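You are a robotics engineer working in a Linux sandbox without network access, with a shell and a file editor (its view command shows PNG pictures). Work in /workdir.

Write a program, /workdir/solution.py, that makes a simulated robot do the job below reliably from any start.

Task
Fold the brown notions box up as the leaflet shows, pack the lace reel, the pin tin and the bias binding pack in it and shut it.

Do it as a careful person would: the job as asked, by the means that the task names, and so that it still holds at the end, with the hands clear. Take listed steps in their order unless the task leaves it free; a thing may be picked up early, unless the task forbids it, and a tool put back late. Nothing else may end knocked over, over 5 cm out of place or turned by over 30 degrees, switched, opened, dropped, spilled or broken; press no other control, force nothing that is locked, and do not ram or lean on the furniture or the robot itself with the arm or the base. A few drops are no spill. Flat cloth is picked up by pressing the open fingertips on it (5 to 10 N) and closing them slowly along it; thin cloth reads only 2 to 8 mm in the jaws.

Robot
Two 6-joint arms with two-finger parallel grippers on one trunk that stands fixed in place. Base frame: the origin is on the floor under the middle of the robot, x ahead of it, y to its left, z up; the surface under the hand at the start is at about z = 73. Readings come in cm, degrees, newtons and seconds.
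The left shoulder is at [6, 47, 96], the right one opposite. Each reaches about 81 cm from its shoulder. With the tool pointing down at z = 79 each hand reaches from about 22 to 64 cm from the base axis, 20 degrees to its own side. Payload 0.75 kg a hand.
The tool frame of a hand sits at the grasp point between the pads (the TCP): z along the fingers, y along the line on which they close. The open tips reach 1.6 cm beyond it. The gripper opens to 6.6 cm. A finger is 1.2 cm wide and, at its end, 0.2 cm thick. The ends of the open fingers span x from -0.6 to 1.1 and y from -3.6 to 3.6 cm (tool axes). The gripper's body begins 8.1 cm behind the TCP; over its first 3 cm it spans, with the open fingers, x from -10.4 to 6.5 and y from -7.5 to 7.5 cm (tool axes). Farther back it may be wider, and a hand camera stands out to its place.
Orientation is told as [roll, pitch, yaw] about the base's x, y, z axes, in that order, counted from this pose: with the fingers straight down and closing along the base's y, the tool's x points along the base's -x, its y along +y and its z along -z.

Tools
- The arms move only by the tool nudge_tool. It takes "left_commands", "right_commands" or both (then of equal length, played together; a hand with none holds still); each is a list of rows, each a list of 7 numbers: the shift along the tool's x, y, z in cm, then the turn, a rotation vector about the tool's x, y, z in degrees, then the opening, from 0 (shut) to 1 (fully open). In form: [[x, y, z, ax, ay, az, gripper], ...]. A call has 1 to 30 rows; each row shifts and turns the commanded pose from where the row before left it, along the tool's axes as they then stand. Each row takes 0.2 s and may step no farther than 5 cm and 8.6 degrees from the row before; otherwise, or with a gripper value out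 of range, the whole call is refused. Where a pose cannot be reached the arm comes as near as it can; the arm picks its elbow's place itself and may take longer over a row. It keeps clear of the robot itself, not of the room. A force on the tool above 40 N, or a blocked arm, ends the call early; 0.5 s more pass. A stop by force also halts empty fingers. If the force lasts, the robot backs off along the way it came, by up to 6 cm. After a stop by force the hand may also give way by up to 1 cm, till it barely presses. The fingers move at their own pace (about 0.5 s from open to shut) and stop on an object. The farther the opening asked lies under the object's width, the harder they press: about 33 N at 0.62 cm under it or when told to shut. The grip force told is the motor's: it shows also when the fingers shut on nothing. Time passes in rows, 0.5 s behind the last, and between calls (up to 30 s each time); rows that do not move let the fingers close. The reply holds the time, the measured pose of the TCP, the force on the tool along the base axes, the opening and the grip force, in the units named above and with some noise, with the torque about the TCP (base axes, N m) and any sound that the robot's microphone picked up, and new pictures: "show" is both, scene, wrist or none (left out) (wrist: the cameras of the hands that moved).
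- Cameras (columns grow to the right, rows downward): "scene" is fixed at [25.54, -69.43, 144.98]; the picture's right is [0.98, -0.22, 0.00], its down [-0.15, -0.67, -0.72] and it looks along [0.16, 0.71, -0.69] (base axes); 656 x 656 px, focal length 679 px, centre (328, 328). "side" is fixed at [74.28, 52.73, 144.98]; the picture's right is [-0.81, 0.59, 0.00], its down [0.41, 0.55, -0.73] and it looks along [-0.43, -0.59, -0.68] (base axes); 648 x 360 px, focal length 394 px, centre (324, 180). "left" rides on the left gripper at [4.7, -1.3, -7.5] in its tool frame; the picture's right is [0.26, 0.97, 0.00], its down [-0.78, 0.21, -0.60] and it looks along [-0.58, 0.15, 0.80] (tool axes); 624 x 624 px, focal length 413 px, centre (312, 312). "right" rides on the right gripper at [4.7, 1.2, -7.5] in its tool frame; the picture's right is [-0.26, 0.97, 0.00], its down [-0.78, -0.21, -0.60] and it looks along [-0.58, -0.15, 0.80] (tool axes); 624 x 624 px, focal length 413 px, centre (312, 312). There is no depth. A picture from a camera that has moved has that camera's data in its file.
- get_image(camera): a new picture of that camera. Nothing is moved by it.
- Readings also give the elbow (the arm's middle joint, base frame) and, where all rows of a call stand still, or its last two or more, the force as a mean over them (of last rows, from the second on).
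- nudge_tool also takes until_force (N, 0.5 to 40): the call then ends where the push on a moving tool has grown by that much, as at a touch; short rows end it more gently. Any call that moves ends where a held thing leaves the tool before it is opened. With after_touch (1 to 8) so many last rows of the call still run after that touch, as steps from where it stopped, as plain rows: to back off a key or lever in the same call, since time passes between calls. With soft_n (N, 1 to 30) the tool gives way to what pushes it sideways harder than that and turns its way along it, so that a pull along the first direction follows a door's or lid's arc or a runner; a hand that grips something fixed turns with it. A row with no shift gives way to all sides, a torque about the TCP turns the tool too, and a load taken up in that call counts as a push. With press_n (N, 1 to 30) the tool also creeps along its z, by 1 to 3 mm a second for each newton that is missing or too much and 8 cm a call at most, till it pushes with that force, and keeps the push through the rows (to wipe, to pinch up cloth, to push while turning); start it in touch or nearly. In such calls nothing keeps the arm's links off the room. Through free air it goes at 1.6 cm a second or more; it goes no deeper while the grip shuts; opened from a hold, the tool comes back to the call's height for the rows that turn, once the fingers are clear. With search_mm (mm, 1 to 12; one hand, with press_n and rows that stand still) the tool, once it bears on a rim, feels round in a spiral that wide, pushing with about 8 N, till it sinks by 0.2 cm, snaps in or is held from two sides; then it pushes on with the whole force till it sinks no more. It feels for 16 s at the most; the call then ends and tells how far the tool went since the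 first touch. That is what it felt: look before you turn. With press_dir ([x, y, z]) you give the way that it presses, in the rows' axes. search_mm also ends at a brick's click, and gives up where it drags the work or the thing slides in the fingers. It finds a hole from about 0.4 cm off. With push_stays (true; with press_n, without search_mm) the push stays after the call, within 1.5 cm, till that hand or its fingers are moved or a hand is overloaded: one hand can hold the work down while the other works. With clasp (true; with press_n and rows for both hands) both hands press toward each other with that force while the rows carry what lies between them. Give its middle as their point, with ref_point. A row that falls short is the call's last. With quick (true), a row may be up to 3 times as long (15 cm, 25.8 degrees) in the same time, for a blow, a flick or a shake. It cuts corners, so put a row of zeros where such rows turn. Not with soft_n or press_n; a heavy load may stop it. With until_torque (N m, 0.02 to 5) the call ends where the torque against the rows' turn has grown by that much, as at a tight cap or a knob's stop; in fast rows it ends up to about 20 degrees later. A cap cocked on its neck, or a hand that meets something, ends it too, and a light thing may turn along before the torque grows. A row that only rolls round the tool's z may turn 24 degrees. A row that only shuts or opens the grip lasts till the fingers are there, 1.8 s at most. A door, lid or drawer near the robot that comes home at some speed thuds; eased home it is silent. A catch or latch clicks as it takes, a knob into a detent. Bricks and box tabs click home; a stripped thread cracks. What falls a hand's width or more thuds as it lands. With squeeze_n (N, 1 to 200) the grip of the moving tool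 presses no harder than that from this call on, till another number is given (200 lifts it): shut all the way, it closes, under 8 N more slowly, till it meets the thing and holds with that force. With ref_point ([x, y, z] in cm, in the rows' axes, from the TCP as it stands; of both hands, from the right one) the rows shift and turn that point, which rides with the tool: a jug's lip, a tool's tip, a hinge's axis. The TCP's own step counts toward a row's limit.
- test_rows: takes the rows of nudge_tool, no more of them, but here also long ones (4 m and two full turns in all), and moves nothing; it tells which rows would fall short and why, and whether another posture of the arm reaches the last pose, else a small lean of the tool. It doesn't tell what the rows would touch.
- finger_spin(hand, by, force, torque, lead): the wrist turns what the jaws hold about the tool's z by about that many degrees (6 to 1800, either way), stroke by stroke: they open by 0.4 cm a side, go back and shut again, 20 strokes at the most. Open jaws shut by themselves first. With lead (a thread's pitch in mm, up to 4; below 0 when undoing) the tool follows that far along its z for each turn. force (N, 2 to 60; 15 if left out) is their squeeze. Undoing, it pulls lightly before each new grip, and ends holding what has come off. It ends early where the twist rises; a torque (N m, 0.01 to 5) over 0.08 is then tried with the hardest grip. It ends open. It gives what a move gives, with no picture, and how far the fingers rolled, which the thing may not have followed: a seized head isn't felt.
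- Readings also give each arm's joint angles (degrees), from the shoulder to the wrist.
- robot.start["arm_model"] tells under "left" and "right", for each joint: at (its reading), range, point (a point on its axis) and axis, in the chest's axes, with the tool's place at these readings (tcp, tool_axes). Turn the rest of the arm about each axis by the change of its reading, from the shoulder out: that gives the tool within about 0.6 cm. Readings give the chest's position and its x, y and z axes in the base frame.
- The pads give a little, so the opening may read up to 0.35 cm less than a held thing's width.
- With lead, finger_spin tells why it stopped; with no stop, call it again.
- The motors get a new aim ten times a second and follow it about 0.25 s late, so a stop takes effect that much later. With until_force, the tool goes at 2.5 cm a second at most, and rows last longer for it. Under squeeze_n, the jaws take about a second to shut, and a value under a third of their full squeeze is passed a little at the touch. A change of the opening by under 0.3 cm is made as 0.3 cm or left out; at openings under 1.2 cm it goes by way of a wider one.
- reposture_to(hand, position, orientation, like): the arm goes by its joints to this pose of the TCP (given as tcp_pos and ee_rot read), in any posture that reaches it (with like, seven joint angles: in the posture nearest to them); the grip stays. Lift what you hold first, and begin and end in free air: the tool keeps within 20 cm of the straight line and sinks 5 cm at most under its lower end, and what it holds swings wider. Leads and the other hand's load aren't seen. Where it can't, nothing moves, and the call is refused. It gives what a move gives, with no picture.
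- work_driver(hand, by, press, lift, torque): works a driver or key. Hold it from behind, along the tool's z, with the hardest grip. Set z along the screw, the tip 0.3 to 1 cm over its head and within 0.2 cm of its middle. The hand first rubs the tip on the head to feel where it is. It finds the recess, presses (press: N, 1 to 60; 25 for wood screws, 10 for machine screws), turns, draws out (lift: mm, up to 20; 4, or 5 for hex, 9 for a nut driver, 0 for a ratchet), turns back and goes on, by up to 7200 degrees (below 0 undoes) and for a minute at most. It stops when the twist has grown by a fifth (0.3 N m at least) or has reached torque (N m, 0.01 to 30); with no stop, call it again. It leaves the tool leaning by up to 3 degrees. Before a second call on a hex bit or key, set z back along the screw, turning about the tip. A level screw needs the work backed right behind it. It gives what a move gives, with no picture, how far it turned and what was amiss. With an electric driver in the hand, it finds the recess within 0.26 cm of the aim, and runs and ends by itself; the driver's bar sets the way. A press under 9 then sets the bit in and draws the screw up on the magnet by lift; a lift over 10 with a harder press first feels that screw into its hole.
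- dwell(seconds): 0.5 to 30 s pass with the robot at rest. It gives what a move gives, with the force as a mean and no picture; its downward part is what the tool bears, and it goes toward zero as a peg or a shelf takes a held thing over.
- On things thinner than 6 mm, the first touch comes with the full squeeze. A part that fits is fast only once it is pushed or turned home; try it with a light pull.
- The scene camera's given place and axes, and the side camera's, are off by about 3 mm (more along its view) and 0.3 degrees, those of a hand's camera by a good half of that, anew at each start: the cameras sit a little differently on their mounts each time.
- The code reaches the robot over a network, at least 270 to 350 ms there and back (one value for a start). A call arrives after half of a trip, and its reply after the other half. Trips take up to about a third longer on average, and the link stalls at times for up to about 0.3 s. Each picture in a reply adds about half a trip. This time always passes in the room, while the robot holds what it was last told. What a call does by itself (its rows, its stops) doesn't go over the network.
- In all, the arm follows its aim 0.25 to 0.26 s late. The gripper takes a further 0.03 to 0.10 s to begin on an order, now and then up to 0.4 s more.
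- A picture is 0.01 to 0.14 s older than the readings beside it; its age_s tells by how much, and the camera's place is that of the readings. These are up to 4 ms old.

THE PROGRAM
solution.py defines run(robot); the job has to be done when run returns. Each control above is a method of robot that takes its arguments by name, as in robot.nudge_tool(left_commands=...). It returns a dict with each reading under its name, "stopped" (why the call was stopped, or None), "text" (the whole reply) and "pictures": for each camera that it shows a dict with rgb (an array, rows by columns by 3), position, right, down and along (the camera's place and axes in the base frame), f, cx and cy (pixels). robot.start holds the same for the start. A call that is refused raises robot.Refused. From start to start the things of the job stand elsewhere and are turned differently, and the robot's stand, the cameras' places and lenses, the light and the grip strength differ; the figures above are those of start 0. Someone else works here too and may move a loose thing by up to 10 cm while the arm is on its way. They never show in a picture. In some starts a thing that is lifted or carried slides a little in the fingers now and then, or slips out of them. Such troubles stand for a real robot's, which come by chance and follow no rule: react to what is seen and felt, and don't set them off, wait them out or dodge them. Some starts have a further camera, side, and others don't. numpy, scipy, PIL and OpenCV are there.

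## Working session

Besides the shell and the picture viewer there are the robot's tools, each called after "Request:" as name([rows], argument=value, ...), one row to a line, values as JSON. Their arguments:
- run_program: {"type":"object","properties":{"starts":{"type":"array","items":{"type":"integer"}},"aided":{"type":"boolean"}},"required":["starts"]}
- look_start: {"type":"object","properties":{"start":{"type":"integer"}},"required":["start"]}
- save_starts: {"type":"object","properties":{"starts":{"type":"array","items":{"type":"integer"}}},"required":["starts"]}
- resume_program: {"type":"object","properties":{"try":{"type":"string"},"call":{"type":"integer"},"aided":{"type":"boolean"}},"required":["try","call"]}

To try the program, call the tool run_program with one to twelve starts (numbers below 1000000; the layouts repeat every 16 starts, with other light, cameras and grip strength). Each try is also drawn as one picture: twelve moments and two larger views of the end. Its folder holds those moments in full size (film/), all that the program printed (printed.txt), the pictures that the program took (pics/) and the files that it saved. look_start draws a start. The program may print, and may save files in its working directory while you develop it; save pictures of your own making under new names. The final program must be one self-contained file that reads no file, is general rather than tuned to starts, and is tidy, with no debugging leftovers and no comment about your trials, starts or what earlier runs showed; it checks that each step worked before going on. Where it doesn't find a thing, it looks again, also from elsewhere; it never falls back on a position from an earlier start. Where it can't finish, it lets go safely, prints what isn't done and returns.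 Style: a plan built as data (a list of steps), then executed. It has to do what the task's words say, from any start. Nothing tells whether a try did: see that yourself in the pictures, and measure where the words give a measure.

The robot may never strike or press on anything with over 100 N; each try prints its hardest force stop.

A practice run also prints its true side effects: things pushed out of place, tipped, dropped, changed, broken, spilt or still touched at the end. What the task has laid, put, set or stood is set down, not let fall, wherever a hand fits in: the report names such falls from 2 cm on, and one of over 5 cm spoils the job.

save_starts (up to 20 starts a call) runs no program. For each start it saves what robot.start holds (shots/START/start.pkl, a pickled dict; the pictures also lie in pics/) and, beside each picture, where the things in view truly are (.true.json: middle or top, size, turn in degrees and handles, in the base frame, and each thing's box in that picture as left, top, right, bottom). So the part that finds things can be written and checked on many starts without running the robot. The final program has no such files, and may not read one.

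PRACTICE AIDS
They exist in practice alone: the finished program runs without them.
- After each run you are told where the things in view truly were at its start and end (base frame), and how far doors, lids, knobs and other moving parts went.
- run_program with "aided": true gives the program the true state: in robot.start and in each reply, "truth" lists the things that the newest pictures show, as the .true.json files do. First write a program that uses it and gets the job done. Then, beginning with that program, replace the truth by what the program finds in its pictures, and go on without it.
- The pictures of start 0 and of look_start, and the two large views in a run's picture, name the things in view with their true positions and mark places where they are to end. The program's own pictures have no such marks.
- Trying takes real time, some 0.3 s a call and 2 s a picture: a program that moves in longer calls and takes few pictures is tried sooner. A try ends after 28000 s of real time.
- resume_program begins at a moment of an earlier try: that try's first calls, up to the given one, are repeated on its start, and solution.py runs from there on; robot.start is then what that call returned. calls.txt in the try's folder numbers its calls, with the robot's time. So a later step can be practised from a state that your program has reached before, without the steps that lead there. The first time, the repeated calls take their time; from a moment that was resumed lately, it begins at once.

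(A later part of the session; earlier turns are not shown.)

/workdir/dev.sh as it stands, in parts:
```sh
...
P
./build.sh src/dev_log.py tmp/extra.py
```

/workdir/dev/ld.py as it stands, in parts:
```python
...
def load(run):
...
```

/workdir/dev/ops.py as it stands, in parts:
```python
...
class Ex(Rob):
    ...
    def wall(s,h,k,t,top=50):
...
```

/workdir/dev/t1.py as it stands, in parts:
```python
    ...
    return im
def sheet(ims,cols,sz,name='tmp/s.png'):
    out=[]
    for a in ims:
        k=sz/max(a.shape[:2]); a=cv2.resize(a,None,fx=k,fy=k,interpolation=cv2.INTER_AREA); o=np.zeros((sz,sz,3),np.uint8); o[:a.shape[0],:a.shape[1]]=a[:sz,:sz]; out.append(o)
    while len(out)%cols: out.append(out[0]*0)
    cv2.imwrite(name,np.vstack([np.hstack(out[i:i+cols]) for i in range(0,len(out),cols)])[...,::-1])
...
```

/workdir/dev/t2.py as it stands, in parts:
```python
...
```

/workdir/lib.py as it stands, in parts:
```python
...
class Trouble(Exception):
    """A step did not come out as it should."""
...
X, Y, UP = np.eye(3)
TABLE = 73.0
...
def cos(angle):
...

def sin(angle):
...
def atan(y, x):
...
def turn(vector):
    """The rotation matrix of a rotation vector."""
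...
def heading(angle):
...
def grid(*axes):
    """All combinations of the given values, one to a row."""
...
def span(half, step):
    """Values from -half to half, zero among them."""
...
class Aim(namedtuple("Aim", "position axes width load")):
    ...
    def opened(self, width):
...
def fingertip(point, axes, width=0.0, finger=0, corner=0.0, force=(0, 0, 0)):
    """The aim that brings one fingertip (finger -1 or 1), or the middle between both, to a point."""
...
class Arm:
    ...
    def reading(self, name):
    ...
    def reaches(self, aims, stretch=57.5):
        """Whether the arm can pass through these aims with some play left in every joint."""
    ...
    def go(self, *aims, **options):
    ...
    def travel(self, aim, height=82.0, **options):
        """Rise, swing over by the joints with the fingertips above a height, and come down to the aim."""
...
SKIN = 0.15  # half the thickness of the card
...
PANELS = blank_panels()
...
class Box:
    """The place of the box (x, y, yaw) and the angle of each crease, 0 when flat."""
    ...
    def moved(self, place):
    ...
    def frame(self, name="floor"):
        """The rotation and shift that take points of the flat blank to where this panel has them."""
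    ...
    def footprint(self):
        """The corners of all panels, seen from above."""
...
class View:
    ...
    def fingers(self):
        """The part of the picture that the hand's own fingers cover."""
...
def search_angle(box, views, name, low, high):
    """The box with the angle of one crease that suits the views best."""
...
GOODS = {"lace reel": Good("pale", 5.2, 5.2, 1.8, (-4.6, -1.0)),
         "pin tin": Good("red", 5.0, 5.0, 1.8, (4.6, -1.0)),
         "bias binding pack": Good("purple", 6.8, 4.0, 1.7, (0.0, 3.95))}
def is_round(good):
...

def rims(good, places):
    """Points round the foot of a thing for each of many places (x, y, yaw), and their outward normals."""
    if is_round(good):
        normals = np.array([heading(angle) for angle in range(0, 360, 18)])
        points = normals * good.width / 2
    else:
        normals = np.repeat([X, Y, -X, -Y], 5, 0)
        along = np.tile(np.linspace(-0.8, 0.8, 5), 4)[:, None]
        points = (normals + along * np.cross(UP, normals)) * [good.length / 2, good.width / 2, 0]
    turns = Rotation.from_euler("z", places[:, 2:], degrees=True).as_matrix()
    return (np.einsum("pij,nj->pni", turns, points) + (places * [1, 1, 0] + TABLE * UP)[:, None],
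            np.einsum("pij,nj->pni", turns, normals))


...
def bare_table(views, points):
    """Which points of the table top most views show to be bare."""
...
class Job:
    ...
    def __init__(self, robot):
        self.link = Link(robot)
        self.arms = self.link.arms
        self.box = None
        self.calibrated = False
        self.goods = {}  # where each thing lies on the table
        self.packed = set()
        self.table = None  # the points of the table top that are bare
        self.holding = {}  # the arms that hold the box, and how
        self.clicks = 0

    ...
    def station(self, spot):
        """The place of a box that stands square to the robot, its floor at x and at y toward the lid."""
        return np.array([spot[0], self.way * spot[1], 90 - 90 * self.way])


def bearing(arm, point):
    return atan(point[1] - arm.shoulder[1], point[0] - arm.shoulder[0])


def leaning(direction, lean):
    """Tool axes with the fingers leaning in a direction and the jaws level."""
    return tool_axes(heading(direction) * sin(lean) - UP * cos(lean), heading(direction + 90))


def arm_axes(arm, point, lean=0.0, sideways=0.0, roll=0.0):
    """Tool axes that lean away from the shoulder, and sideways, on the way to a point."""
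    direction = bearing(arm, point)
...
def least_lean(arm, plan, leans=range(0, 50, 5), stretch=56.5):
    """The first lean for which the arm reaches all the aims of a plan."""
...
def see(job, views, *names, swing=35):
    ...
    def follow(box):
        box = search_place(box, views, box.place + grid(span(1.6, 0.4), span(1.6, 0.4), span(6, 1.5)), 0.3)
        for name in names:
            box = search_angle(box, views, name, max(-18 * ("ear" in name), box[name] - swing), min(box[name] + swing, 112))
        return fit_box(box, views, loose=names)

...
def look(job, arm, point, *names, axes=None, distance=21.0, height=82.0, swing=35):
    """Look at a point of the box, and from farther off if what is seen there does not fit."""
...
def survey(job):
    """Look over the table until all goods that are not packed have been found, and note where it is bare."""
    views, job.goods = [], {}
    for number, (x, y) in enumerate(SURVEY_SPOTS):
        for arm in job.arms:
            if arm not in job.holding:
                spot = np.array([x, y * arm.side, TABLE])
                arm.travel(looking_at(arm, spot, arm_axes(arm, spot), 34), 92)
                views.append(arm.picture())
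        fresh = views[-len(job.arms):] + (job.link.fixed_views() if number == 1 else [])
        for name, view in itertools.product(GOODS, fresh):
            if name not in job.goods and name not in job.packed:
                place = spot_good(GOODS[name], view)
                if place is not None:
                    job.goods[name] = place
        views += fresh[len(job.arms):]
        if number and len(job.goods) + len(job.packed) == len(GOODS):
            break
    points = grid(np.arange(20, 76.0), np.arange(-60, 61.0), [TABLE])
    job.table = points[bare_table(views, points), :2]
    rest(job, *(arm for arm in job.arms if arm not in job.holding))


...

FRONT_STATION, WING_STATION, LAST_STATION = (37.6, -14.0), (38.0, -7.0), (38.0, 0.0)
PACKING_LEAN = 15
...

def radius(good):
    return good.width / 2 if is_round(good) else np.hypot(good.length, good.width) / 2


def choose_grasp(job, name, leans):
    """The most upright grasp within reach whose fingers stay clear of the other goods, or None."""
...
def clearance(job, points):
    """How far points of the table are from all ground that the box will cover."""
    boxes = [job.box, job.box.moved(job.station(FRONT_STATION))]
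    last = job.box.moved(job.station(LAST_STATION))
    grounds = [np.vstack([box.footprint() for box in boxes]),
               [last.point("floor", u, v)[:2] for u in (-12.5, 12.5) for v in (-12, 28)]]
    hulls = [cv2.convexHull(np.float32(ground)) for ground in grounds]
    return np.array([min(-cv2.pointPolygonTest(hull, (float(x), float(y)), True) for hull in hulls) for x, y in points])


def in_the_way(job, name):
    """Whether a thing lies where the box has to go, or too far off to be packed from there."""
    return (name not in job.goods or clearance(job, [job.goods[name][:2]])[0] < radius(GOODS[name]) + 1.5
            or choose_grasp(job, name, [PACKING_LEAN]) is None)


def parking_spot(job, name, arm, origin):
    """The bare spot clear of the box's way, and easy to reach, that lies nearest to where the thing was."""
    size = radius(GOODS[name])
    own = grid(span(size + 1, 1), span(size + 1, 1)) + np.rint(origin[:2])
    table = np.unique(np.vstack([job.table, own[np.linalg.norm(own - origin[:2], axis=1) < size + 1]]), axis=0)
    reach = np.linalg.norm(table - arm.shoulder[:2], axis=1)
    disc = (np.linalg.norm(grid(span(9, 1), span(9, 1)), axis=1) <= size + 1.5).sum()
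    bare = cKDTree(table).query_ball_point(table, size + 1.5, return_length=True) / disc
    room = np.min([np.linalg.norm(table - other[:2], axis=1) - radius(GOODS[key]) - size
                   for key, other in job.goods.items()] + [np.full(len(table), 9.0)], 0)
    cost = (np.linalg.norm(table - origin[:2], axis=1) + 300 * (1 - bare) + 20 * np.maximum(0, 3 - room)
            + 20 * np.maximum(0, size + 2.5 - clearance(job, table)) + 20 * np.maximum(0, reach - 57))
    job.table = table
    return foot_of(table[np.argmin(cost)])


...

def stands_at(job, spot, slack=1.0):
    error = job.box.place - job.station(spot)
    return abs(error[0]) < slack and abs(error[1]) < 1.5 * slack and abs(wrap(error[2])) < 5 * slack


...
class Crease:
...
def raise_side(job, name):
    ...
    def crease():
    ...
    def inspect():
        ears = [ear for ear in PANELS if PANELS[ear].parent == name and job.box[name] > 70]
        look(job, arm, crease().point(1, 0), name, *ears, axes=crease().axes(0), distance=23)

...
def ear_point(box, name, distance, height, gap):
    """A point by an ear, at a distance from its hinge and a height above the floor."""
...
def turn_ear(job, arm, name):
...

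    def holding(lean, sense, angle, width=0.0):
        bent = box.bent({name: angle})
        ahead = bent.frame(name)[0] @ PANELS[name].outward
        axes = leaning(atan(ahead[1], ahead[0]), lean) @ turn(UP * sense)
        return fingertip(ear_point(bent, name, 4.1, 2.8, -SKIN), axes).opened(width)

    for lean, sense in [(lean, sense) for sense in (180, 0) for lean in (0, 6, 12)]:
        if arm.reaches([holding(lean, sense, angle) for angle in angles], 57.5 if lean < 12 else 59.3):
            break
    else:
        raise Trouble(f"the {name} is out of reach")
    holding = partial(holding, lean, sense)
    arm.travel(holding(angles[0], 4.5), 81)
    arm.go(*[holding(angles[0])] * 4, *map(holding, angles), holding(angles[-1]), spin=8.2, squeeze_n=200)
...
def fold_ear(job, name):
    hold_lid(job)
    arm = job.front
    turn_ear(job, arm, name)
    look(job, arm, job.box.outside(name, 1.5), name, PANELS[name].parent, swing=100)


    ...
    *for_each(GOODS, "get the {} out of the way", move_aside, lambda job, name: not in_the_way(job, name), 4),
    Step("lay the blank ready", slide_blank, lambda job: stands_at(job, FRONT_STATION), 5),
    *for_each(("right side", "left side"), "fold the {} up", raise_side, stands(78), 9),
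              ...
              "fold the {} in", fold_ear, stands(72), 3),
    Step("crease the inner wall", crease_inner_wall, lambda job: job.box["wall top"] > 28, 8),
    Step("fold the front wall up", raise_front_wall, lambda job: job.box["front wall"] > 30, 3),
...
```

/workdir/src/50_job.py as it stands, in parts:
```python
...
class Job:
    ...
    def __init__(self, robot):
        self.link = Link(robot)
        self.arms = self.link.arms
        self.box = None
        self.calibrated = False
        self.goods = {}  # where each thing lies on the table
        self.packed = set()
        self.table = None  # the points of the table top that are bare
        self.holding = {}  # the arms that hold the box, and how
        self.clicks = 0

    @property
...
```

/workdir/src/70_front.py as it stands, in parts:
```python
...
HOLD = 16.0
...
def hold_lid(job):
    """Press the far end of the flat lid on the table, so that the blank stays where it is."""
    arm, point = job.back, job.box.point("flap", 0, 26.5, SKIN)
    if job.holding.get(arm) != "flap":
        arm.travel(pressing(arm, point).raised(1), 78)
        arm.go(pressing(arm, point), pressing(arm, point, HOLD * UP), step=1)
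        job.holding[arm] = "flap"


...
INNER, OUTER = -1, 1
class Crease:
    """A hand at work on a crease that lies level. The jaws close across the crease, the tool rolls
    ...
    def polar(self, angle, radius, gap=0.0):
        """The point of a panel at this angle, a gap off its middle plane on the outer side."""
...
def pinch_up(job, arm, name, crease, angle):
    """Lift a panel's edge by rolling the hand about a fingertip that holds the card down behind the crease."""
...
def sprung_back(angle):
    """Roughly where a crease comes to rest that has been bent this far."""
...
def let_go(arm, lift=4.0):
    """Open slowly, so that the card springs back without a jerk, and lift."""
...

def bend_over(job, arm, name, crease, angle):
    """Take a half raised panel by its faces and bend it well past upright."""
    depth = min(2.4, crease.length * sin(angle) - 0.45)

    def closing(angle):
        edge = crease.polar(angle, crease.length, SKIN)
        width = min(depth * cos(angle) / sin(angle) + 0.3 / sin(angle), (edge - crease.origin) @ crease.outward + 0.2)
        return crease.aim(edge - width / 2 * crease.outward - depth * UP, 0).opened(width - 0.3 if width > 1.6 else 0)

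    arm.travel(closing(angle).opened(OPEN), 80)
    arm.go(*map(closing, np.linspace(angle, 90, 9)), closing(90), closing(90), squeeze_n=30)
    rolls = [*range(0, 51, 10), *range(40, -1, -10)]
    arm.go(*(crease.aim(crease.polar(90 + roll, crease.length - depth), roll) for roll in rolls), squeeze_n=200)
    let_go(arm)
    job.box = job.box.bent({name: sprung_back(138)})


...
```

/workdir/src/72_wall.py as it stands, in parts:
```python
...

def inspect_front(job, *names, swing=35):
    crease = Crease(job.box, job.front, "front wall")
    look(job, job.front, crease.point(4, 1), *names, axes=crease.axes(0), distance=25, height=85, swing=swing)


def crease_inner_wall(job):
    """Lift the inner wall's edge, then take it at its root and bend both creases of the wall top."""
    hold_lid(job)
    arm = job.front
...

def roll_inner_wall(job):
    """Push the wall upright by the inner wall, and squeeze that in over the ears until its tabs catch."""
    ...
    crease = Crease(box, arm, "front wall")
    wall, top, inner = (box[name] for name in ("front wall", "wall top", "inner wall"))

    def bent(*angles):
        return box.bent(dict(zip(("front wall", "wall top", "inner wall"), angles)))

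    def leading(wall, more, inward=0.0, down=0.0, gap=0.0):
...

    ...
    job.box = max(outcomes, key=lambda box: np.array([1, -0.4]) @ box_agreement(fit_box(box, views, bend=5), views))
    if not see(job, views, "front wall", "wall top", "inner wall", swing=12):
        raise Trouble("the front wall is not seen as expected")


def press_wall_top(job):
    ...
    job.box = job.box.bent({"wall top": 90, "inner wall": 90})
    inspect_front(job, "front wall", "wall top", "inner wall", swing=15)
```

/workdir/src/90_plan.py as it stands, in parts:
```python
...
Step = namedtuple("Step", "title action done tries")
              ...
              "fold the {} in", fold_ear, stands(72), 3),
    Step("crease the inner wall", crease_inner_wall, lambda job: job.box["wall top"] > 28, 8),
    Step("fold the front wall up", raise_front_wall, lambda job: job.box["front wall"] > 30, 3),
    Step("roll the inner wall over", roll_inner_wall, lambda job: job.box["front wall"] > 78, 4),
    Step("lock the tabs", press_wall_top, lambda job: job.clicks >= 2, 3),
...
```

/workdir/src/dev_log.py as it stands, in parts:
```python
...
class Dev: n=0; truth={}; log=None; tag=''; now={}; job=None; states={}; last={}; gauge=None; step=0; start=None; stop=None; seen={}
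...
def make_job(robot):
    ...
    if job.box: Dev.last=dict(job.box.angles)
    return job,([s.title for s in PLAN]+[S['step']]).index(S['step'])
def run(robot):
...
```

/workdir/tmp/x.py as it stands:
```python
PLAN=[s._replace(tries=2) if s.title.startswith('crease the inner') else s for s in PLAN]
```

```bash
cd /workdir && cut -c1-190 runs/083_start6/trace.txt | sed 's/crease the inn//' | head -40
```

```text
227  l rows=2 pn= tip=[41.96 10.69 84.63] off=[ 0.04 -0.02 -0.37] rot=[0.7 0.3 0.1] F=[-0. -0. -6.] w=6.57 g=0.1  
228  l rows=8 pn= tip=[31.63 24.85 88.  ] off=[ 0.27 -0.1   0.03] rot=[ 0.3 -0.1 -0.3] F=[ 7. -5. -0.] w=6.57 g=0.1  
230  l rows=5 pn= tip=[36.51 28.29 74.91] off=[ 0.18 -0.15  0.06] rot=[-0.3 -0.2 -0.1] F=[ 1. -2.  6.] w=6.55 g=0.1  
231  l rows=2 pn= tip=[36.44 27.87 73.91] off=[ 0.1  -0.57  0.25] rot=[-0.4 -0.7 -0.9] F=[-4. -2. 12.] w=6.48 g=0.0  
232  l rows=5 pn=5.0 tip=[36.42 27.86 73.84] off=[ 0.08 -0.58  0.18] rot=[-0.4 -0.6 -1. ] F=[-1. -4. 10.] w=6.5 g=0.1  
233  l rows=7 pn=3.0 tip=[36.44 27.42 73.69] off=[ 0.1  -1.03  0.03] rot=[-0.3 -0.6 -1.6] F=[ 5. -8.  9.] w=6.46 g=0.1  
234  l rows=4 pn=3.0 tip=[36.28 28.08 73.26] off=[-0.06  0.06 -0.39] rot=[ 0.   0.  -0.3] F=[-4.  2.  7.] w=6.14 g=0.1  
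235  l rows=5 pn=16.0 tip=[36.42 27.94 73.38] off=[ 0.07 -0.18 -0.41] rot=[ 0.1 -0.2 -0.1] F=[-2. -1. 12.] w=6.16 g=0.0  
236  l rows=5 pn=20.0 tip=[36.43 28.16 73.31] off=[ 0.08  0.28 -0.47] rot=[ 0.1 -0.1  0. ] F=[-9. 12. 23.] w=5.66 g=4.7  
237  l rows=8 pn=20.0 tip=[36.48 28.42 73.35] off=[ 0.12  1.05 -1.39] rot=[-9.6  0.2  0.9] F=[ 3. -1.  5.] w=5.15 g=4.0 stopped in row 6 (left hand): the force  
238  r rows=2 pn= tip=[ 38.58 -12.31  73.58] off=[0.06 0.02 0.06] rot=[ 0.4  0.3 -1.5] F=[-4. -5. 19.] w=6.59 g=0.0  
239  l rows=5 pn= tip=[36.72 28.19 76.69] off=[ 0.16 -0.1   0.34] rot=[-0.4 -1.   0. ] F=[-1.  0. -7.] w=6.59 g=0.1  
240  l rows=5 pn= tip=[36.35 28.32 88.28] off=[-0.2   0.04  0.28] rot=[-0.7 -1.  -0.1] F=[ 0. -1. -6.] w=6.59 g=0.0  
241  l rows=0 pn= tip=[36.4 28.4 87.9] off=[-0.12  0.09 -0.1 ] rot=[0.2 0.3 0.1] F=[-8.  4. -1.] w=6.59 g=0.1  
242  l rows=2 pn= tip=[31.3  24.87 88.04] off=[ 0.07 -0.07  0.06] rot=[ 0.1 -0.  -0.3] F=[ 8. -7. -2.] w=6.59 g=0.1  
244  l rows=5 pn= tip=[36.47 28.26 74.82] off=[ 0.02 -0.05 -0.04] rot=[-0.4 -0.1  0.1] F=[ 1. -1.  3.] w=6.59 g=0.1  
245  l rows=2 pn= tip=[36.18 28.59 73.51] off=[-0.25  0.26 -0.14] rot=[0.5 0.6 0.1] F=[-4.  3.  4.] w=6.59 g=0.0  
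246  l rows=5 pn=5.0 tip=[36.22 28.56 73.34] off=[-0.22  0.23 -0.32] rot=[ 0.4  0.5 -0.2] F=[-6.  5.  9.] w=6.54 g=0.1  
247  l rows=7 pn=3.0 tip=[36.33 28.13 73.18] off=[-0.11 -0.21 -0.47] rot=[ 0.3  0.4 -0.5] F=[ 2. -3. 14.] w=6.59 g=0.0  
248  l rows=4 pn=3.0 tip=[36.36 28.32 73.18] off=[-0.1   0.44 -0.47] rot=[0.3 0.5 0.1] F=[-4.  4. 11.] w=6.21 g=0.5  
249  l rows=5 pn=16.0 tip=[36.39 28.32 73.11] off=[-0.08  0.35 -0.46] rot=[ 0.  -0.1  0.6] F=[-9.  6. 19.] w=6.23 g=0.8  
250  l rows=5 pn=16.0 tip=[36.39 28.33 73.1 ] off=[-0.08  0.36 -0.45] rot=[-0.2 -0.1  0.6] F=[-7.  5. 15.] w=6.23 g=1.2  
251  l rows=5 pn=16.0 tip=[36.41 28.26 73.09] off=[-0.06  0.29 -0.45] rot=[ 0.  -0.1  0.1] F=[-10.   8.  20.] w=6.12 g=0.1  
252  l rows=5 pn=20.0 tip=[36.44 28.07 73.11] off=[-0.03  0.31 -0.42] rot=[ 0.   0.1 -0. ] F=[-14.  16.  24.] w=5.76 g=7.3  
253  l rows=8 pn=20.0 tip=[36.46 27.89 74.07] off=[-0.03  0.4  -0.45] rot=[ 0.   0.2 -0. ] F=[-10.  14.  17.] w=5.64 g=10.7  
254  l rows=8 pn=20.0 tip=[36.46 27.54 74.89] off=[-0.05  0.56 -0.48] rot=[0.4 0.2 0.2] F=[-10.  16.  18.] w=5.09 g=8.5  
255  l rows=14 pn= tip=[36.4  28.95 77.46] off=[-0.02  0.07 -1.34] rot=[ 0.2  0.1 -0.2] F=[ 8. -5. -5.] w=6.55 g=0.1  
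256  l rows=4 pn= tip=[36.22 29.08 83.56] off=[-0.19  0.2  -1.44] rot=[0.1 0.2 0.1] F=[-0.  0. -6.] w=6.55 g=0.0  
257  l rows=0 pn= tip=[36.31 29.01 84.89] off=[-0.1   0.13 -0.11] rot=[0.1 0.2 0.2] F=[ 1.  1. -6.] w=6.55 g=0.0  
258  l rows=2 pn= tip=[31.39 24.76 87.99] off=[ 0.04 -0.03  0.01] rot=[-0.2  0.1  0. ] F=[ 8. -7. -3.] w=6.55 g=0.0  
260  l rows=5 pn= tip=[31.24 24.89 90.8 ] off=[-0.11  0.1  -0.18] rot=[-0.1  0.3  0.1] F=[ 0. -0. -6.] w=6.55 g=0.1  
261  r rows=8 pn= tip=[ 38.15 -12.79  76.97] off=[0.34 0.31 0.64] rot=[ 0.6 -0.6 -0.4] F=[ 6.  7. -7.] w=6.59 g=0.0  
262  r rows=5 pn= tip=[ 37.89 -13.12  88.56] off=[ 0.09 -0.03  0.55] rot=[ 0.7 -0.4 -0.4] F=[ 0.  1. -6.] w=6.59 g=0.0  
263  r rows=0 pn= tip=[ 37.82 -13.17  87.97] off=[ 0.04 -0.06 -0.03] rot=[-0.2 -0.  -0. ] F=[-3. -4.  1.] w=6.59 g=0.1  
264  l rows=3 pn= tip=[30.12 32.93 97.38] off=[ 0.12 -0.07 -0.02] rot=[-0.1 -0.1  0.1] F=[ 8. -5.  1.] w=6.55 g=0.0  
265  r rows=2 pn= tip=[ 37.68 -13.25  89.77] off=[-0.1  -0.13 -0.23] rot=[-0.6  0.1  0.2] F=[ 2.  0. -7.] w=6.59 g=0.1  
266  r rows=8 pn= tip=[ 30.14 -33.03  97.47] off=[ 0.14 -0.03  0.07] rot=[-0.1 -0.1  0.2] F=[8. 4. 1.] w=6.59 g=0.0  
```

```bash
cd /workdir && cat > tmp/a.py <<'E'
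import sys; sys.path.insert(0,'dev')
from ld import *
ims=[]
for r in ('082_start6','082_start5','078_start13'):
    S=pickle.load(open(f'runs/{r}/states.pkl','rb')); k=sorted(S)[2]; s=pickle.loads(S[k]); T=s['job']['table']
    im=np.zeros((60*5,125*5,3),np.uint8); P=lambda p:(int((62-p[1])*5),int((78-p[0])*5))
    for p in T: cv2.circle(im,P(p),2,(0,160,0),-1)
    for y in range(-60,61,10): cv2.putText(im,str(y),P((19,y)),0,.35,(255,255,255)); cv2.line(im,P((20,y)),P((76,y)),(80,80,80))
    for p in Box(*s['box']).footprint(): cv2.circle(im,P(p),2,(0,200,255),-1)
    for n,p in s['job']['goods'].items(): cv2.circle(im,P(p),13,(0,0,255),1)
    ims.append(im)
cv2.imwrite('tmp/s.png',np.vstack(ims))
E
python3 tmp/a.py
```

```text
(no output)
```

View /workdir/tmp/s.png

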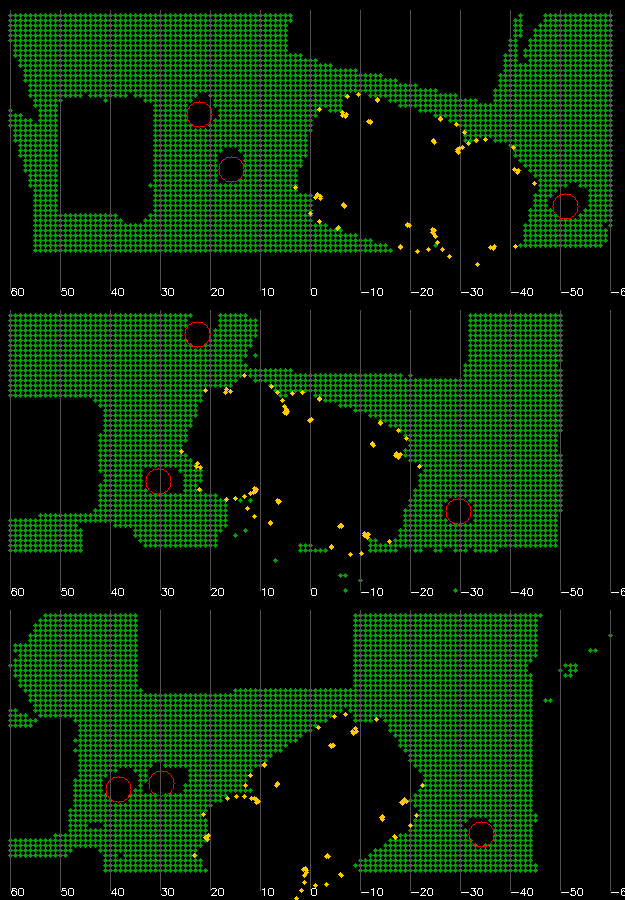

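```bash
cd /workdir && python3 - <<'E'
p='src/50_job.py'; s=open(p).read()
s=s.replace('''    points = grid(np.arange(20, 76.0), np.arange(-60, 61.0), [TABLE])
    job.table = points[bare_table(views, points), :2]
''','''    if job.table is None or not job.holding:
        points = grid(np.arange(20, 76.0), np.arange(-60, 61.0), [TABLE])
        free = bare_table(views, points) | (outside(job.box.footprint(), points) < 1.5) & (points[:, 0] > 29)
        for name, place in job.goods.items():
            free |= np.linalg.norm(points[:, :2] - place[:2], axis=1) < radius(GOODS[name]) + 2
        job.table = points[free, :2]
''')
s=s.replace("self.table = None  # the points of the table top that are bare","self.table = None  # the points of the table top with nothing on them but the box and the goods")
s=s.replace('''        return np.array([spot[0], self.way * spot[1], 90 - 90 * self.way])
''','''        return np.array([spot[0], self.way * spot[1], 90 - 90 * self.way])

    def on_table(self, points):
        return cKDTree(self.table).query(np.asarray(points)[:, :2])[0] < 0.75

    @property
    def front_station(self):
        """Where the blank is best worked on, as far as the table leaves room beyond its front end."""
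        for y in (-14, -13, -12, -11):
            box = Box(self.station((37.4, y)))
            if self.on_table([box.point("floor", u, v) for u, v in grid(span(4, 1), range(-20, -14))]).mean() > 0.97:
                break
        return box.place
''')
s=s.replace('''        for name in names:
            box = search_angle(box, views, name, max(-18 * ("ear" in name), box[name] - swing), min(box[name] + swing, 112))
''','''        for name in names * min(2, len(names)):
            expected = job.box[name]
            box = search_angle(box, views, name, max(-18 * ("ear" in name), expected - swing), min(expected + swing, 112))
''')
open(p,'w').write(s)
p='src/00_head.py'; s=open(p).read()
s+='''

def outside(corners, points):
    """How far points lie outside the convex hull of the corners, seen from above."""
    hull = cv2.convexHull(np.float32(corners)[:, :2])
    return -np.array([cv2.pointPolygonTest(hull, (float(point[0]), float(point[1])), True) for point in points])
'''
open(p,'w').write(s)
p='src/37_goods.py'; s=open(p).read()
s=s.replace('''def rims(''','''def radius(good):
    return good.width / 2 if is_round(good) else np.hypot(good.length, good.width) / 2


def rims(''',1)
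open(p,'w').write(s)
p='src/60_goods.py'; s=open(p).read()
s=s.replace('''def radius(good):
    return good.width / 2 if is_round(good) else np.hypot(good.length, good.width) / 2


''','')
s=s.replace("FRONT_STATION, WING_STATION, LAST_STATION = (37.6, -14.0), (38.0, -7.0)","WING_STATION, LAST_STATION = (38.0, -7.0)")
a=s.index('    boxes = [job.box, job.box.moved'); b=s.index('def in_the_way')
s=s[:a]+'''    first, last = job.box.moved(job.front_station), job.box.moved(job.station(LAST_STATION))
    sliding = [*job.box.footprint(), *first.footprint(), first.point("floor", 0, -19)[:2]]
    packing = [last.point("floor", u, v) for u in (-12.5, 12.5) for v in (-12, 28)]
    return np.minimum(outside(sliding, points), outside(packing, points))


'''+s[b:]
s=s.replace('''    size = radius(GOODS[name])
    own = grid(span(size + 1, 1), span(size + 1, 1)) + np.rint(origin[:2])
    table = np.unique(np.vstack([job.table, own[np.linalg.norm(own - origin[:2], axis=1) < size + 1]]), axis=0)
''','''    size, table = radius(GOODS[name]), job.table
''').replace("    job.table = table\n","")
open(p,'w').write(s)
p='src/70_front.py'; s=open(p).read()
s=s.replace("job.box.moved(job.station(FRONT_STATION))","job.box.moved(job.front_station)")
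s=s.replace('''def stands_at(job, spot, slack=1.0):
    error = job.box.place - job.station(spot)''','''def stands_at(job, place, slack=1.0):
    error = job.box.place - place''')
s=s.replace("look(job, arm, crease().point(1, 0), name, *ears, axes=crease().axes(0), distance=23)","look(job, arm, crease().point(1, 1), name, *ears, axes=crease().axes(22 * (job.box[name] > 50)), distance=24)")
s=s.replace('''    def holding(lean, sense, angle, width=0.0):
        bent = box.bent({name: angle})
        ahead = bent.frame(name)[0] @ PANELS[name].outward
        axes = leaning(atan(ahead[1], ahead[0]), lean) @ turn(UP * sense)
        return fingertip(ear_point(bent, name, 4.1, 2.8, -SKIN), axes).opened(width)

    for lean, sense in [(lean, sense) for sense in (180, 0) for lean in (0, 6, 12)]:
        if arm.reaches([holding(lean, sense, angle) for angle in angles], 57.5 if lean < 12 else 59.3):
            break
    else:
        raise Trouble(f"the {name} is out of reach")
    holding = partial(holding, lean, sense)
''','''    def holding(lean, sense, angle, width=0.0):
        bent = box.bent({name: angle})
        ahead, point = bent.frame(name)[0] @ PANELS[name].outward, ear_point(bent, name, 4.1, 2.8, -SKIN)
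        axes = leaning(atan(ahead[1], ahead[0]), min(lean, 12)) @ turn(UP * sense)
        return fingertip(point, turn(heading(bearing(arm, point) - 90) * max(0, lean - 12)) @ axes).opened(width)

    holding = partial(holding, *least_lean(
        arm, lambda choice: [holding(*choice, angle) for angle in angles],
        itertools.product((0, 6, 12, 15, 18, 21), (180, 0)), 58.3))
''')
s=s.replace("    look(job, arm, job.box.outside(name, 1.5), name, PANELS[name].parent, swing=100)","    look(job, arm, job.box.outside(name, 4), PANELS[name].parent, name, distance=26, swing=100)")
open(p,'w').write(s)
p='src/90_plan.py'; s=open(p).read()
s=s.replace("stands_at(job, FRONT_STATION)","stands_at(job, job.front_station)")
open(p,'w').write(s)
E
./dev.sh 82_5 240 -; python3 -c "
from lib import *
print(turn(heading(0-90)*10)@-UP)"
```

```text
runs/082_start5 fold the right back ear in
[ 1.73648178e-01  1.06328842e-17 -9.84807753e-01]
```

Request:
resume_program(try="082_start5", call=240, aided=true)

```text
start 5: the program ran to its end; ended at 689 s after 93 calls; force stops 0; side effects: none; picture: runs/084_start5/film.png
truly, at the start (base frame, cm): brown notions box middle [43.2, -3.2, 73.1], turned -21.0 degrees; lace reel middle [71.1, 22.8, 73.9], turned 151.0 degrees; brown notions box inside top [43.3, -3.0, 73.3], turned -21.0 degrees; pin tin middle [35.5, -29.9, 73.9], turned 60.0 degrees; bias binding pack middle [41.3, 30.1, 73.8], turned -95.0 degrees; brown notions box inner wall middle [37.9, -17.0, 73.1], turned to 0.0 degrees (shut 90.0, open 0.0); brown notions box left front ear middle [29.5, -8.1, 73.1], turned to -0.0 degrees (shut 90.0, open 0.0); brown notions box wall top middle [38.9, -14.5, 73.1], turned to -0.0 degrees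 (shut 90.0, open 0.0); brown notions box front wall middle [39.9, -11.9, 73.1], turned to -0.0 degrees (shut 90.0, open 0.0); brown notions box left side middle [32.9, 0.8, 73.1], turned to 0.0 degrees (shut 90.0, open 0.0); brown notions box left back ear middle [36.2, 9.4, 73.1], turned to 0.0 degrees (shut 90.0, open 0.0); brown notions box left lid wing middle [40.5, 17.6, 73.1], turned to 0.0 degrees (shut 90.0, open 0.0); brown notions box right front ear middle [50.1, -16.0, 73.1], turned to -0.0 degrees (shut 90.0, open 0.0); brown notions box right side middle [53.6, -7.2, 73.1], turned to 0.0 degrees (shut 90.0, open 0.0); brown notions box lid middle [49.7, 13.7, 73.1], turned to -0.0 degrees (shut 90.0, open 0.0); brown notions box back wall middle [46.6, 5.5, 73.1], turned to -0.0 degrees (shut 90.0, open 0.0)
truly, at the end (base frame, cm): brown notions box middle [37.8, -9.8, 73.2], turned -2.0 degrees; lace reel middle [59.9, 29.1, 73.9], turned 153.0 degrees; brown notions box inside top [37.8, -9.6, 73.3], turned -2.0 degrees; pin tin middle [35.9, -36.1, 73.9], turned 80.0 degrees; bias binding pack middle [38.5, 35.0, 73.8], turned -18.0 degrees; brown notions box inner wall middle [37.5, -21.0, 77.9], turned to 46.4 degrees (shut 90.0, open 0.0); brown notions box wall top middle [37.4, -21.3, 75.3], turned to 34.6 degrees (shut 90.0, open 0.0); brown notions box left front ear middle [31.3, -16.7, 76.0], turned to 79.2 degrees (shut 90.0, open 0.0); brown notions box front wall middle [37.5, -18.9, 74.1], turned to 22.4 degrees (shut 90.0, open 0.0); brown notions box right front ear middle [43.8, -17.2, 76.0], turned to 78.6 degrees (shut 90.0, open 0.0); brown notions box lid flap middle [38.7, 16.7, 73.2], turned to 0.1 degrees (shut 90.0,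 open 0.0); brown notions box left side middle [28.8, -9.5, 75.5], turned to 79.8 degrees (shut 90.0, open 0.0); folded red blouse middle [46.8, 51.5, 75.7], turned -89.0 degrees; brown notions box left lid wing middle [28.5, 8.9, 73.2], turned to 0.2 degrees (shut 90.0, open 0.0); folded red blouse middle [47.5, 50.7, 73.9], turned -91.0 degrees; brown notions box right side middle [46.9, -10.1, 75.5], turned to 80.1 degrees (shut 90.0, open 0.0)
truly, parts that move: brown notions box inner wall turns from 90 (shut) to 0 (open) degrees: 0 at the start, 0 to 82.6 on the way, 46.4 at the end; brown notions box left front ear turns from 90 (shut) to 0 (open) degrees: -0 at the start, -16 to 151.7 on the way, 79.2 at the end; brown notions box wall top turns from 90 (shut) to 0 (open) degrees: -0 at the start, -0 to 65.9 on the way, 34.6 at the end; brown notions box front wall turns from 90 (shut) to 0 (open) degrees: -0 at the start, -1 to 51.6 on the way, 22.4 at the end; brown notions box left side turns from 90 (shut) to 0 (open) degrees: 0 at the start, 0 to 144.9 on the way, 79.8 at the end; brown notions box left back ear turns from 90 (shut) to 0 (open) degrees: 0 at the start, -16.1 to 158.6 on the way, 83.4 at the end; brown notions box left lid wing turns from 90 (shut) to 0 (open) degrees: 0 at the start, 0 to 0.2 on the way, 0.2 at the end; brown notions box right front ear turns from 90 (shut) to 0 (open) degrees: -0 at the start, -13 to 150.6 on the way, 78.6 at the end
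240:fold the left back ear in #247 t=516 [ 37.5 -14.1  -2.7] [ 0.1  0.2 -0.7] LB=85/84
247:crease the inner wall #265 t=551 [ 37.7 -14.1  -2.6] [ 0.2  0.2 -0.6] IW=12/11
265:crease the inner wall #276 t=572 [ 37.7 -14.1  -2.5] [ 0.2  0.2 -0.5] IW=22/20
276:crease the inner wall #287 t=594 [ 37.7 -14.2  -2.5] [ 0.2  0.1 -0.5] IW=31/30
287:crease the inner wall #302 t=623 [ 38.  -13.9  -2.1] [ 0.1  0.1 -0.1] WT=37/26! IW=36/46!
302:fold the front wall up #310 t=641 [ 38.2 -12.5  -2.7] [ 0.2  0.1 -0.7] FW=24/23 IW=44/46
310:fold the front wall up #318 t=657 [ 38.  -11.1  -2.5] [ 0.1  0.1 -0.5]
318:fold the front wall up #326 t=674 [38.  -9.7 -2.5] [ 0.2  0.1 -0.5]
Not done: fold the front wall up; roll the inner wall over; lock the tabs
```

```bash
cd /workdir; python3 - <<'E'
import sys; sys.path.insert(0,'dev')
from ld import *
for r in ('82_5','84_5'):
  d,L=load(r)
  for e in L:
    if e['n']>130: print(r,e['n'],e['tag'][:18],np.array(e['rd']['left_tcp_pos']),np.array(e['rd']['left_ft_force']).round(0))
E
awk '$1>=288 && $1<=310' runs/084_start5/trace.txt | sed 's/crease the inn//;s/fold the front//' | cut -c1-150
```

```text
82_5 134 lay the blank read [37.88  7.52 75.03] [ 3. -5. 11.]
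82_5 139 fold the right sid [39.02 14.3  75.04] [-4.  4. 28.]
82_5 153 fold the right sid [39.02 14.3  75.03] [-6.  6. 25.]
82_5 164 fold the right sid [39.03 14.27 75.03] [-4.  4. 25.]
82_5 171 fold the right sid [39.05 14.19 75.01] [-3.  4. 24.]
82_5 179 fold the right sid [39.07 14.16 75.04] [-3.  3. 24.]
82_5 181 fold the left side [39.07 14.16 75.04] [-3.  2. 24.]
82_5 195 fold the left side [39.08 14.17 75.03] [-3.  3. 24.]
82_5 206 fold the left side [39.11 14.19 75.03] [-3.  3. 24.]
82_5 213 fold the left side [39.18 14.2  75.02] [-2.  2. 22.]
82_5 221 fold the left side [39.19 14.22 75.02] [-3.  3. 23.]
82_5 227 fold the right fro [39.2  14.2  75.02] [-2.  2. 23.]
82_5 233 fold the left fron [39.2  14.16 75.02] [-2.  2. 23.]
82_5 240 fold the right bac [39.2  14.09 75.02] [-2.  2. 22.]
82_5 245 fold the right bac [39.2  14.09 75.02] [-1.  1. 23.]
82_5 250 fold the right bac [39.21 14.08 75.02] [-1.  2. 23.]
82_5 257 fold the left back [39.21 14.08 75.03] [-1.  1. 22.]
82_5 262 fold the left back [39.22 14.07 75.03] [-1. -0. 23.]
82_5 265 crease the inner w [39.22 14.07 75.03] [-1.  1. 22.]
82_5 276 crease the inner w [39.22 14.08 75.03] [-1.  1. 23.]
82_5 278 crease the inner w [39.22 14.08 75.03] [-2.  0. 22.]
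82_5 292 crease the inner w [39.22 14.1  75.03] [-0.  0. 23.]
82_5 303 crease the inner w [39.22 14.1  75.03] [-2.  2. 22.]
82_5 314 crease the inner w [39.22 14.1  75.03] [-1.  2. 22.]
82_5 329 crease the inner w [39.23 14.12 75.03] [-1.  1. 23.]
82_5 337 fold the front wal [39.22 14.14 75.01] [-2.  2. 23.]
82_5 360 roll the inner wal [39.33 14.32 75.04] [-2.  2. 16.]
82_5 376 roll the inner wal [39.41 14.5  75.03] [-2.  4. 18.]
82_5 377 roll the inner wal [39.41 14.5  75.03] [-2.  4. 18.]
82_5 378 roll the inner wal [39.41 14.5  75.03] [-2.  4. 18.]
84_5 247 fold the left back [39.19 14.09 75.02] [-1.  1. 22.]
84_5 249 crease the inner w [39.19 14.09 75.02] [-1.  2. 22.]
84_5 265 crease the inner w [39.19 14.11 75.02] [-1.  2. 22.]
84_5 276 crease the inner w [39.2  14.12 75.02] [-1.  1. 23.]
84_5 287 crease the inner w [39.2  14.12 75.02] [-1.  1. 23.]
84_5 302 crease the inner w [39.3  14.18 75.09] [1. 0. 1.]
84_5 310 fold the front wal [39.41 14.23 75.09] [-1.  2.  1.]
84_5 318 fold the front wal [39.32 14.1  75.12] [-0.  0.  1.]
84_5 326 fold the front wal [39.29 14.07 75.13] [-0.  1.  1.]
288  r rows=5 pn= tip=[ 36.81 -28.65  73.51] off=[-0.22 -0.18 -0.09] rot=[-0.5  0.5 -0. ] F=[-2. -1.  3.] w=6.57 g=0.2  
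289  r rows=5 pn=15.0 tip=[ 36.99 -28.6   73.28] off=[-0.06 -0.14 -0.32] rot=[-0.2  0.   1.4] F=[-5. -2. 18.] w=6.48 g=0.1  
290  r rows=6 pn=18.0 tip=[ 36.99 -26.9   73.26] off=[-0.14 -0.24 -0.34] rot=[-0.1 -0.3  0.7] F=[-11. -12.  21.] w=2.97 g=0.0  
291  r rows=3 pn=20.0 tip=[ 37.02 -26.27  73.27] off=[-0.14 -0.25 -0.33] rot=[-0.  -0.1  0.6] F=[-14. -13.  26.] w=1.68 g=0.0  
292  r rows=4 pn=20.0 tip=[ 37.03 -26.04  73.26] off=[-0.14 -0.11 -0.34] rot=[ 0.1 -0.1  0.6] F=[-10. -13.  22.] w=1.29 g=0.1  
293  r rows=4 pn=20.0 tip=[ 37.02 -25.94  73.41] off=[-0.15 -0.1  -0.37] rot=[ 0.2 -0.1  0.5] F=[-10. -12.  18.] w=1.05 g=11.2  
294  r rows=4 pn=20.0 tip=[ 37.02 -26.14  73.53] off=[-0.15 -0.44 -0.46] rot=[-0.5  0.1  0.3] F=[-10. -16.  20.] w=0.48 g=11.2  
295  r rows=6 pn=20.0 tip=[ 37.05 -25.92  73.79] off=[-0.12 -0.44 -0.38] rot=[-0.7  0.8  0.2] F=[-15. -22.  27.] w=0.27 g=8.0  
296  r rows=6 pn=20.0 tip=[ 37.18 -25.92  73.81] off=[ 0.01 -0.2  -0.28] rot=[-0.7  0.7  0.1] F=[-8. -8. 26.] w=0.21 g=26.9  
297  r rows=12 pn=15.0 tip=[ 37.23 -26.37  73.44] off=[ 0.08 -0.48 -0.27] rot=[-1.4  0.6  0. ] F=[-4. -0. 19.] w=0.18 g=26.3  
298  r rows=5 pn= tip=[ 37.35 -27.61  77.92] off=[ 0.24 -1.24 -0.82] rot=[-1.5  1.1 -1.5] F=[-0. -1. -7.] w=4.98 g=0.1  
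299  r rows=4 pn= tip=[ 37.51 -27.47  84.18] off=[ 0.39 -1.12 -0.82] rot=[-1.2  0.8 -1.3] F=[-0. -0. -6.] w=4.98 g=0.0  
300  r rows=0 pn= tip=[ 37.11 -26.31  84.93] off=[-0.03  0.01 -0.07] rot=[-0.   0.2  0. ] F=[ 2.  1. -4.] w=4.98 g=0.1  
301  r rows=3 pn= tip=[ 32.07 -24.84  87.95] off=[ 0.13 -0.01 -0.02] rot=[-0.1  0.1 -0.1] F=[ 8.  7. -1.] w=6.6 g=0.3  
303  r rows=9 pn= tip=[ 37.6  -27.04  76.04] off=[ 0.04 -0.08  0.09] rot=[-0.3  0.1  0. ] F=[2. 2. 4.] w=3.99 g=0.1  
304  r rows=4 pn= tip=[ 37.56 -26.96  75.9 ] off=[-0.   -0.02 -0.06] rot=[-0.  -0.1 -0.1] F=[3. 2. 5.] w=0.18 g=27.1  
305  r rows=16 pn= tip=[ 38.47 -19.77  80.24] off=[ 0.64 -1.07 -0.04] rot=[-0.6  0.5 -1.1] F=[ -9. -16.   4.] w=0.21 g=27.4  
306  r rows=6 pn= tip=[ 37.55 -22.27  79.3 ] off=[-0.17  0.36 -0.06] rot=[ 0.3 -0.3 -0.1] F=[ 9. 12. -7.] w=0.18 g=26.9  
307  r rows=7 pn= tip=[ 37.6  -22.61  83.25] off=[-0.11  0.03 -0.12] rot=[0.2 0.4 0. ] F=[-0.  1. -7.] w=6.57 g=0.1  
308  r rows=2 pn= tip=[ 37.57 -22.65  84.79] off=[-0.14 -0.01 -0.21] rot=[0.2 0.4 0. ] F=[-0. -0. -6.] w=6.57 g=0.0  
309  r rows=6 pn= tip=[ 32.44 -24.54  87.99] off=[0.06 0.1  0.01] rot=[-0.1 -0.3 -0. ] F=[ 6.  8. -1.] w=6.57 g=0.0  
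```

```bash
cd /workdir
python3 - <<'E'
p='src/70_front.py'; s=open(p).read()
s=s.replace('''    if job.holding.get(arm) != "flap":
''','''    if job.holding.get(arm) != "flap" or arm.reading("ft_force")[2] < HOLD - 4:
        arm.drifted |= job.holding.get(arm) == "flap"
''')
a=s.index('def bend_over('); b=s.index('    rolls = [*range(0, 51, 10)')
s=s[:a]+'''def take_by_faces(arm, crease, angle, roll):
    """Shut the jaws on a half raised panel, which stands it up along the fingers. Gives the grip's depth."""
    depth = min(2.4, (crease.length * sin(angle) - 0.45) / cos(roll))

    def closing(angle, play=0.0):
        edge, slope = crease.polar(angle, crease.length, SKIN), angle - roll
        width = min(depth * cos(slope) + 0.3, (crease.length * cos(slope) + 0.35) * sin(slope)) / sin(slope)
        tip = edge + depth * crease.axes(0)[2, 2] * crease.polar(90 + roll, 1) - depth * crease.axes(0)[2, 2] * crease.origin
        aim = crease.aim(tip + play * crease.outward, roll, width + 2 * play, OUTER)
        return aim if play else aim.opened(width - 0.3 if width > 1.6 else 0)

    arm.travel(closing(angle, 1.1), 80)
    arm.go(*map(closing, np.linspace(angle, 90 + roll, 9)), *[closing(90 + roll)] * 2, squeeze_n=30)
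    return depth


def bend_over(job, arm, name, crease, angle):
    """Take a half raised panel by its faces and bend it well past upright."""
    depth = take_by_faces(arm, crease, angle, 0)
'''+s[b:]
s=s.replace('''        tip = edge + depth * crease.axes(0)[2, 2] * crease.polar(90 + roll, 1) - depth * crease.axes(0)[2, 2] * crease.origin
''','''        tip = edge + crease.origin - crease.polar(90 + roll, depth)
''')
open(p,'w').write(s)
p='src/72_wall.py'; s=open(p).read()
a=s.index('def crease_inner_wall('); b=s.index('def roll_inner_wall')
s=s[:a]+'''def wall_bent(box, *angles):
    return box.bent(dict(zip(WALL, angles)))


def lift_inner_wall(job):
    """Lift the edge of the inner wall off the table, so that it can be taken by its faces."""
    hold_lid(job)
    if job.box["inner wall"] < 3:
        inspect_front(job, "inner wall")
    pinch_up(job, job.front, "inner wall", Crease(job.box, job.front, "inner wall"), job.box["inner wall"])
    inspect_front(job, "inner wall")


def raise_front_wall(job):
    """Take the inner wall by its faces and draw the front wall upright with it."""
    hold_lid(job)
    arm, box = job.front, job.box
    crease, first = Crease(box, arm, "front wall"), box["front wall"]
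    depth = take_by_faces(arm, Crease(box, arm, "inner wall"), sum(box[name] for name in WALL), first - 25)

    def carrying(wall, inner):
        point = wall_bent(box, wall, 5, inner - 5).outside("inner wall", PANELS["inner wall"].length - depth, -SKIN)
        return crease.aim(point, wall + inner - 90)

    arm.go(*(carrying(wall, 65 - wall / 5) for wall in np.linspace(first, 88, 9)[1:]), carrying(88, 47),
           step=1, squeeze_n=200)
    arm.go(carrying(72, 42), carrying(56, 37), carrying(44, 33), step=1)
    let_go(arm)
    job.box = wall_bent(box, sprung_back(84), 0, sprung_back(65))
    inspect_front(job, "front wall", "inner wall", swing=42)


def crease_wall_top(job):
    """Take the inner wall so deep that the jaws hold the wall top too, and bend that against the front wall."""
    hold_lid(job)
    arm, box = job.front, job.box
    crease = Crease(box, arm, "front wall")
    first, inner = np.array([box[name] for name in WALL]), box["inner wall"]

    def holding(angles, depth, width=0.0):
        return crease.aim(wall_bent(box, *angles).outside("inner wall", -depth, -0.45), sum(angles) - 90).opened(width)

    arm.travel(holding(first, -5.5, 3), 84)
    arm.go(holding(first, 0.9, 3), *[holding(first, 0.9)] * 5, step=1.2, squeeze_n=200)
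    arm.go(holding((22, 40, inner + 8), 0.7), *[holding((15, 115 - inner, inner + 10), 0.5)] * 3, step=0.6)
    job.top_creased = arm.width > 0.45
    last = (35, sprung_back(80), inner)
    arm.go(holding(last, 0.5), *[holding(last, 0.5, 3)] * 4, holding(last, -5.5, 3), step=1.2)
    job.box = wall_bent(box, *last)
    inspect_front(job, *WALL, swing=20)


'''+s[b:]
s=s.replace('''def inspect_front(''','''WALL = "front wall", "wall top", "inner wall"


def inspect_front(''')
s=s.replace('''    wall, top, inner = (box[name] for name in ("front wall", "wall top", "inner wall"))

    def bent(*angles):
        return box.bent(dict(zip(("front wall", "wall top", "inner wall"), angles)))
''','''    wall, top, inner = (box[name] for name in WALL)
    bent = partial(wall_bent, box)
''').replace('''views, "front wall", "wall top", "inner wall", swing=12''','views, *WALL, swing=12').replace('''job, "front wall", "wall top", "inner wall", swing=15''','job, *WALL, swing=15')
open(p,'w').write(s)
p='src/50_job.py'; s=open(p).read()
s=s.replace("        self.clicks = 0\n","        self.top_creased = False\n        self.clicks = 0\n")
open(p,'w').write(s)
p='src/90_plan.py'; s=open(p).read()
s=s.replace('''    Step("crease the inner wall", crease_inner_wall, lambda job: job.box["wall top"] > 28, 8),
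''','''    Step("lift the inner wall", lift_inner_wall, lambda job: job.box["inner wall"] >= 22, 7),
''').replace('''    Step("roll the inner''','''    Step("crease the wall top", crease_wall_top, lambda job: job.top_creased, 3),
    Step("roll the inner''')
open(p,'w').write(s)
p='src/dev_log.py'; s=open(p).read()
s=s.replace("    return job,([s.title for s in PLAN]+[S['step']]).index(S['step'])","    S['step']=Dev.step or S['step']\n    return job,[s.title.startswith(S['step']) for s in PLAN].index(True)")
open(p,'w').write(s)
E
echo "Dev.step='lift the inner'" > tmp/x.py; ./dev.sh 84_5 276 - tmp/x.py
```

```text
runs/084_start5 crease the inner wall
```

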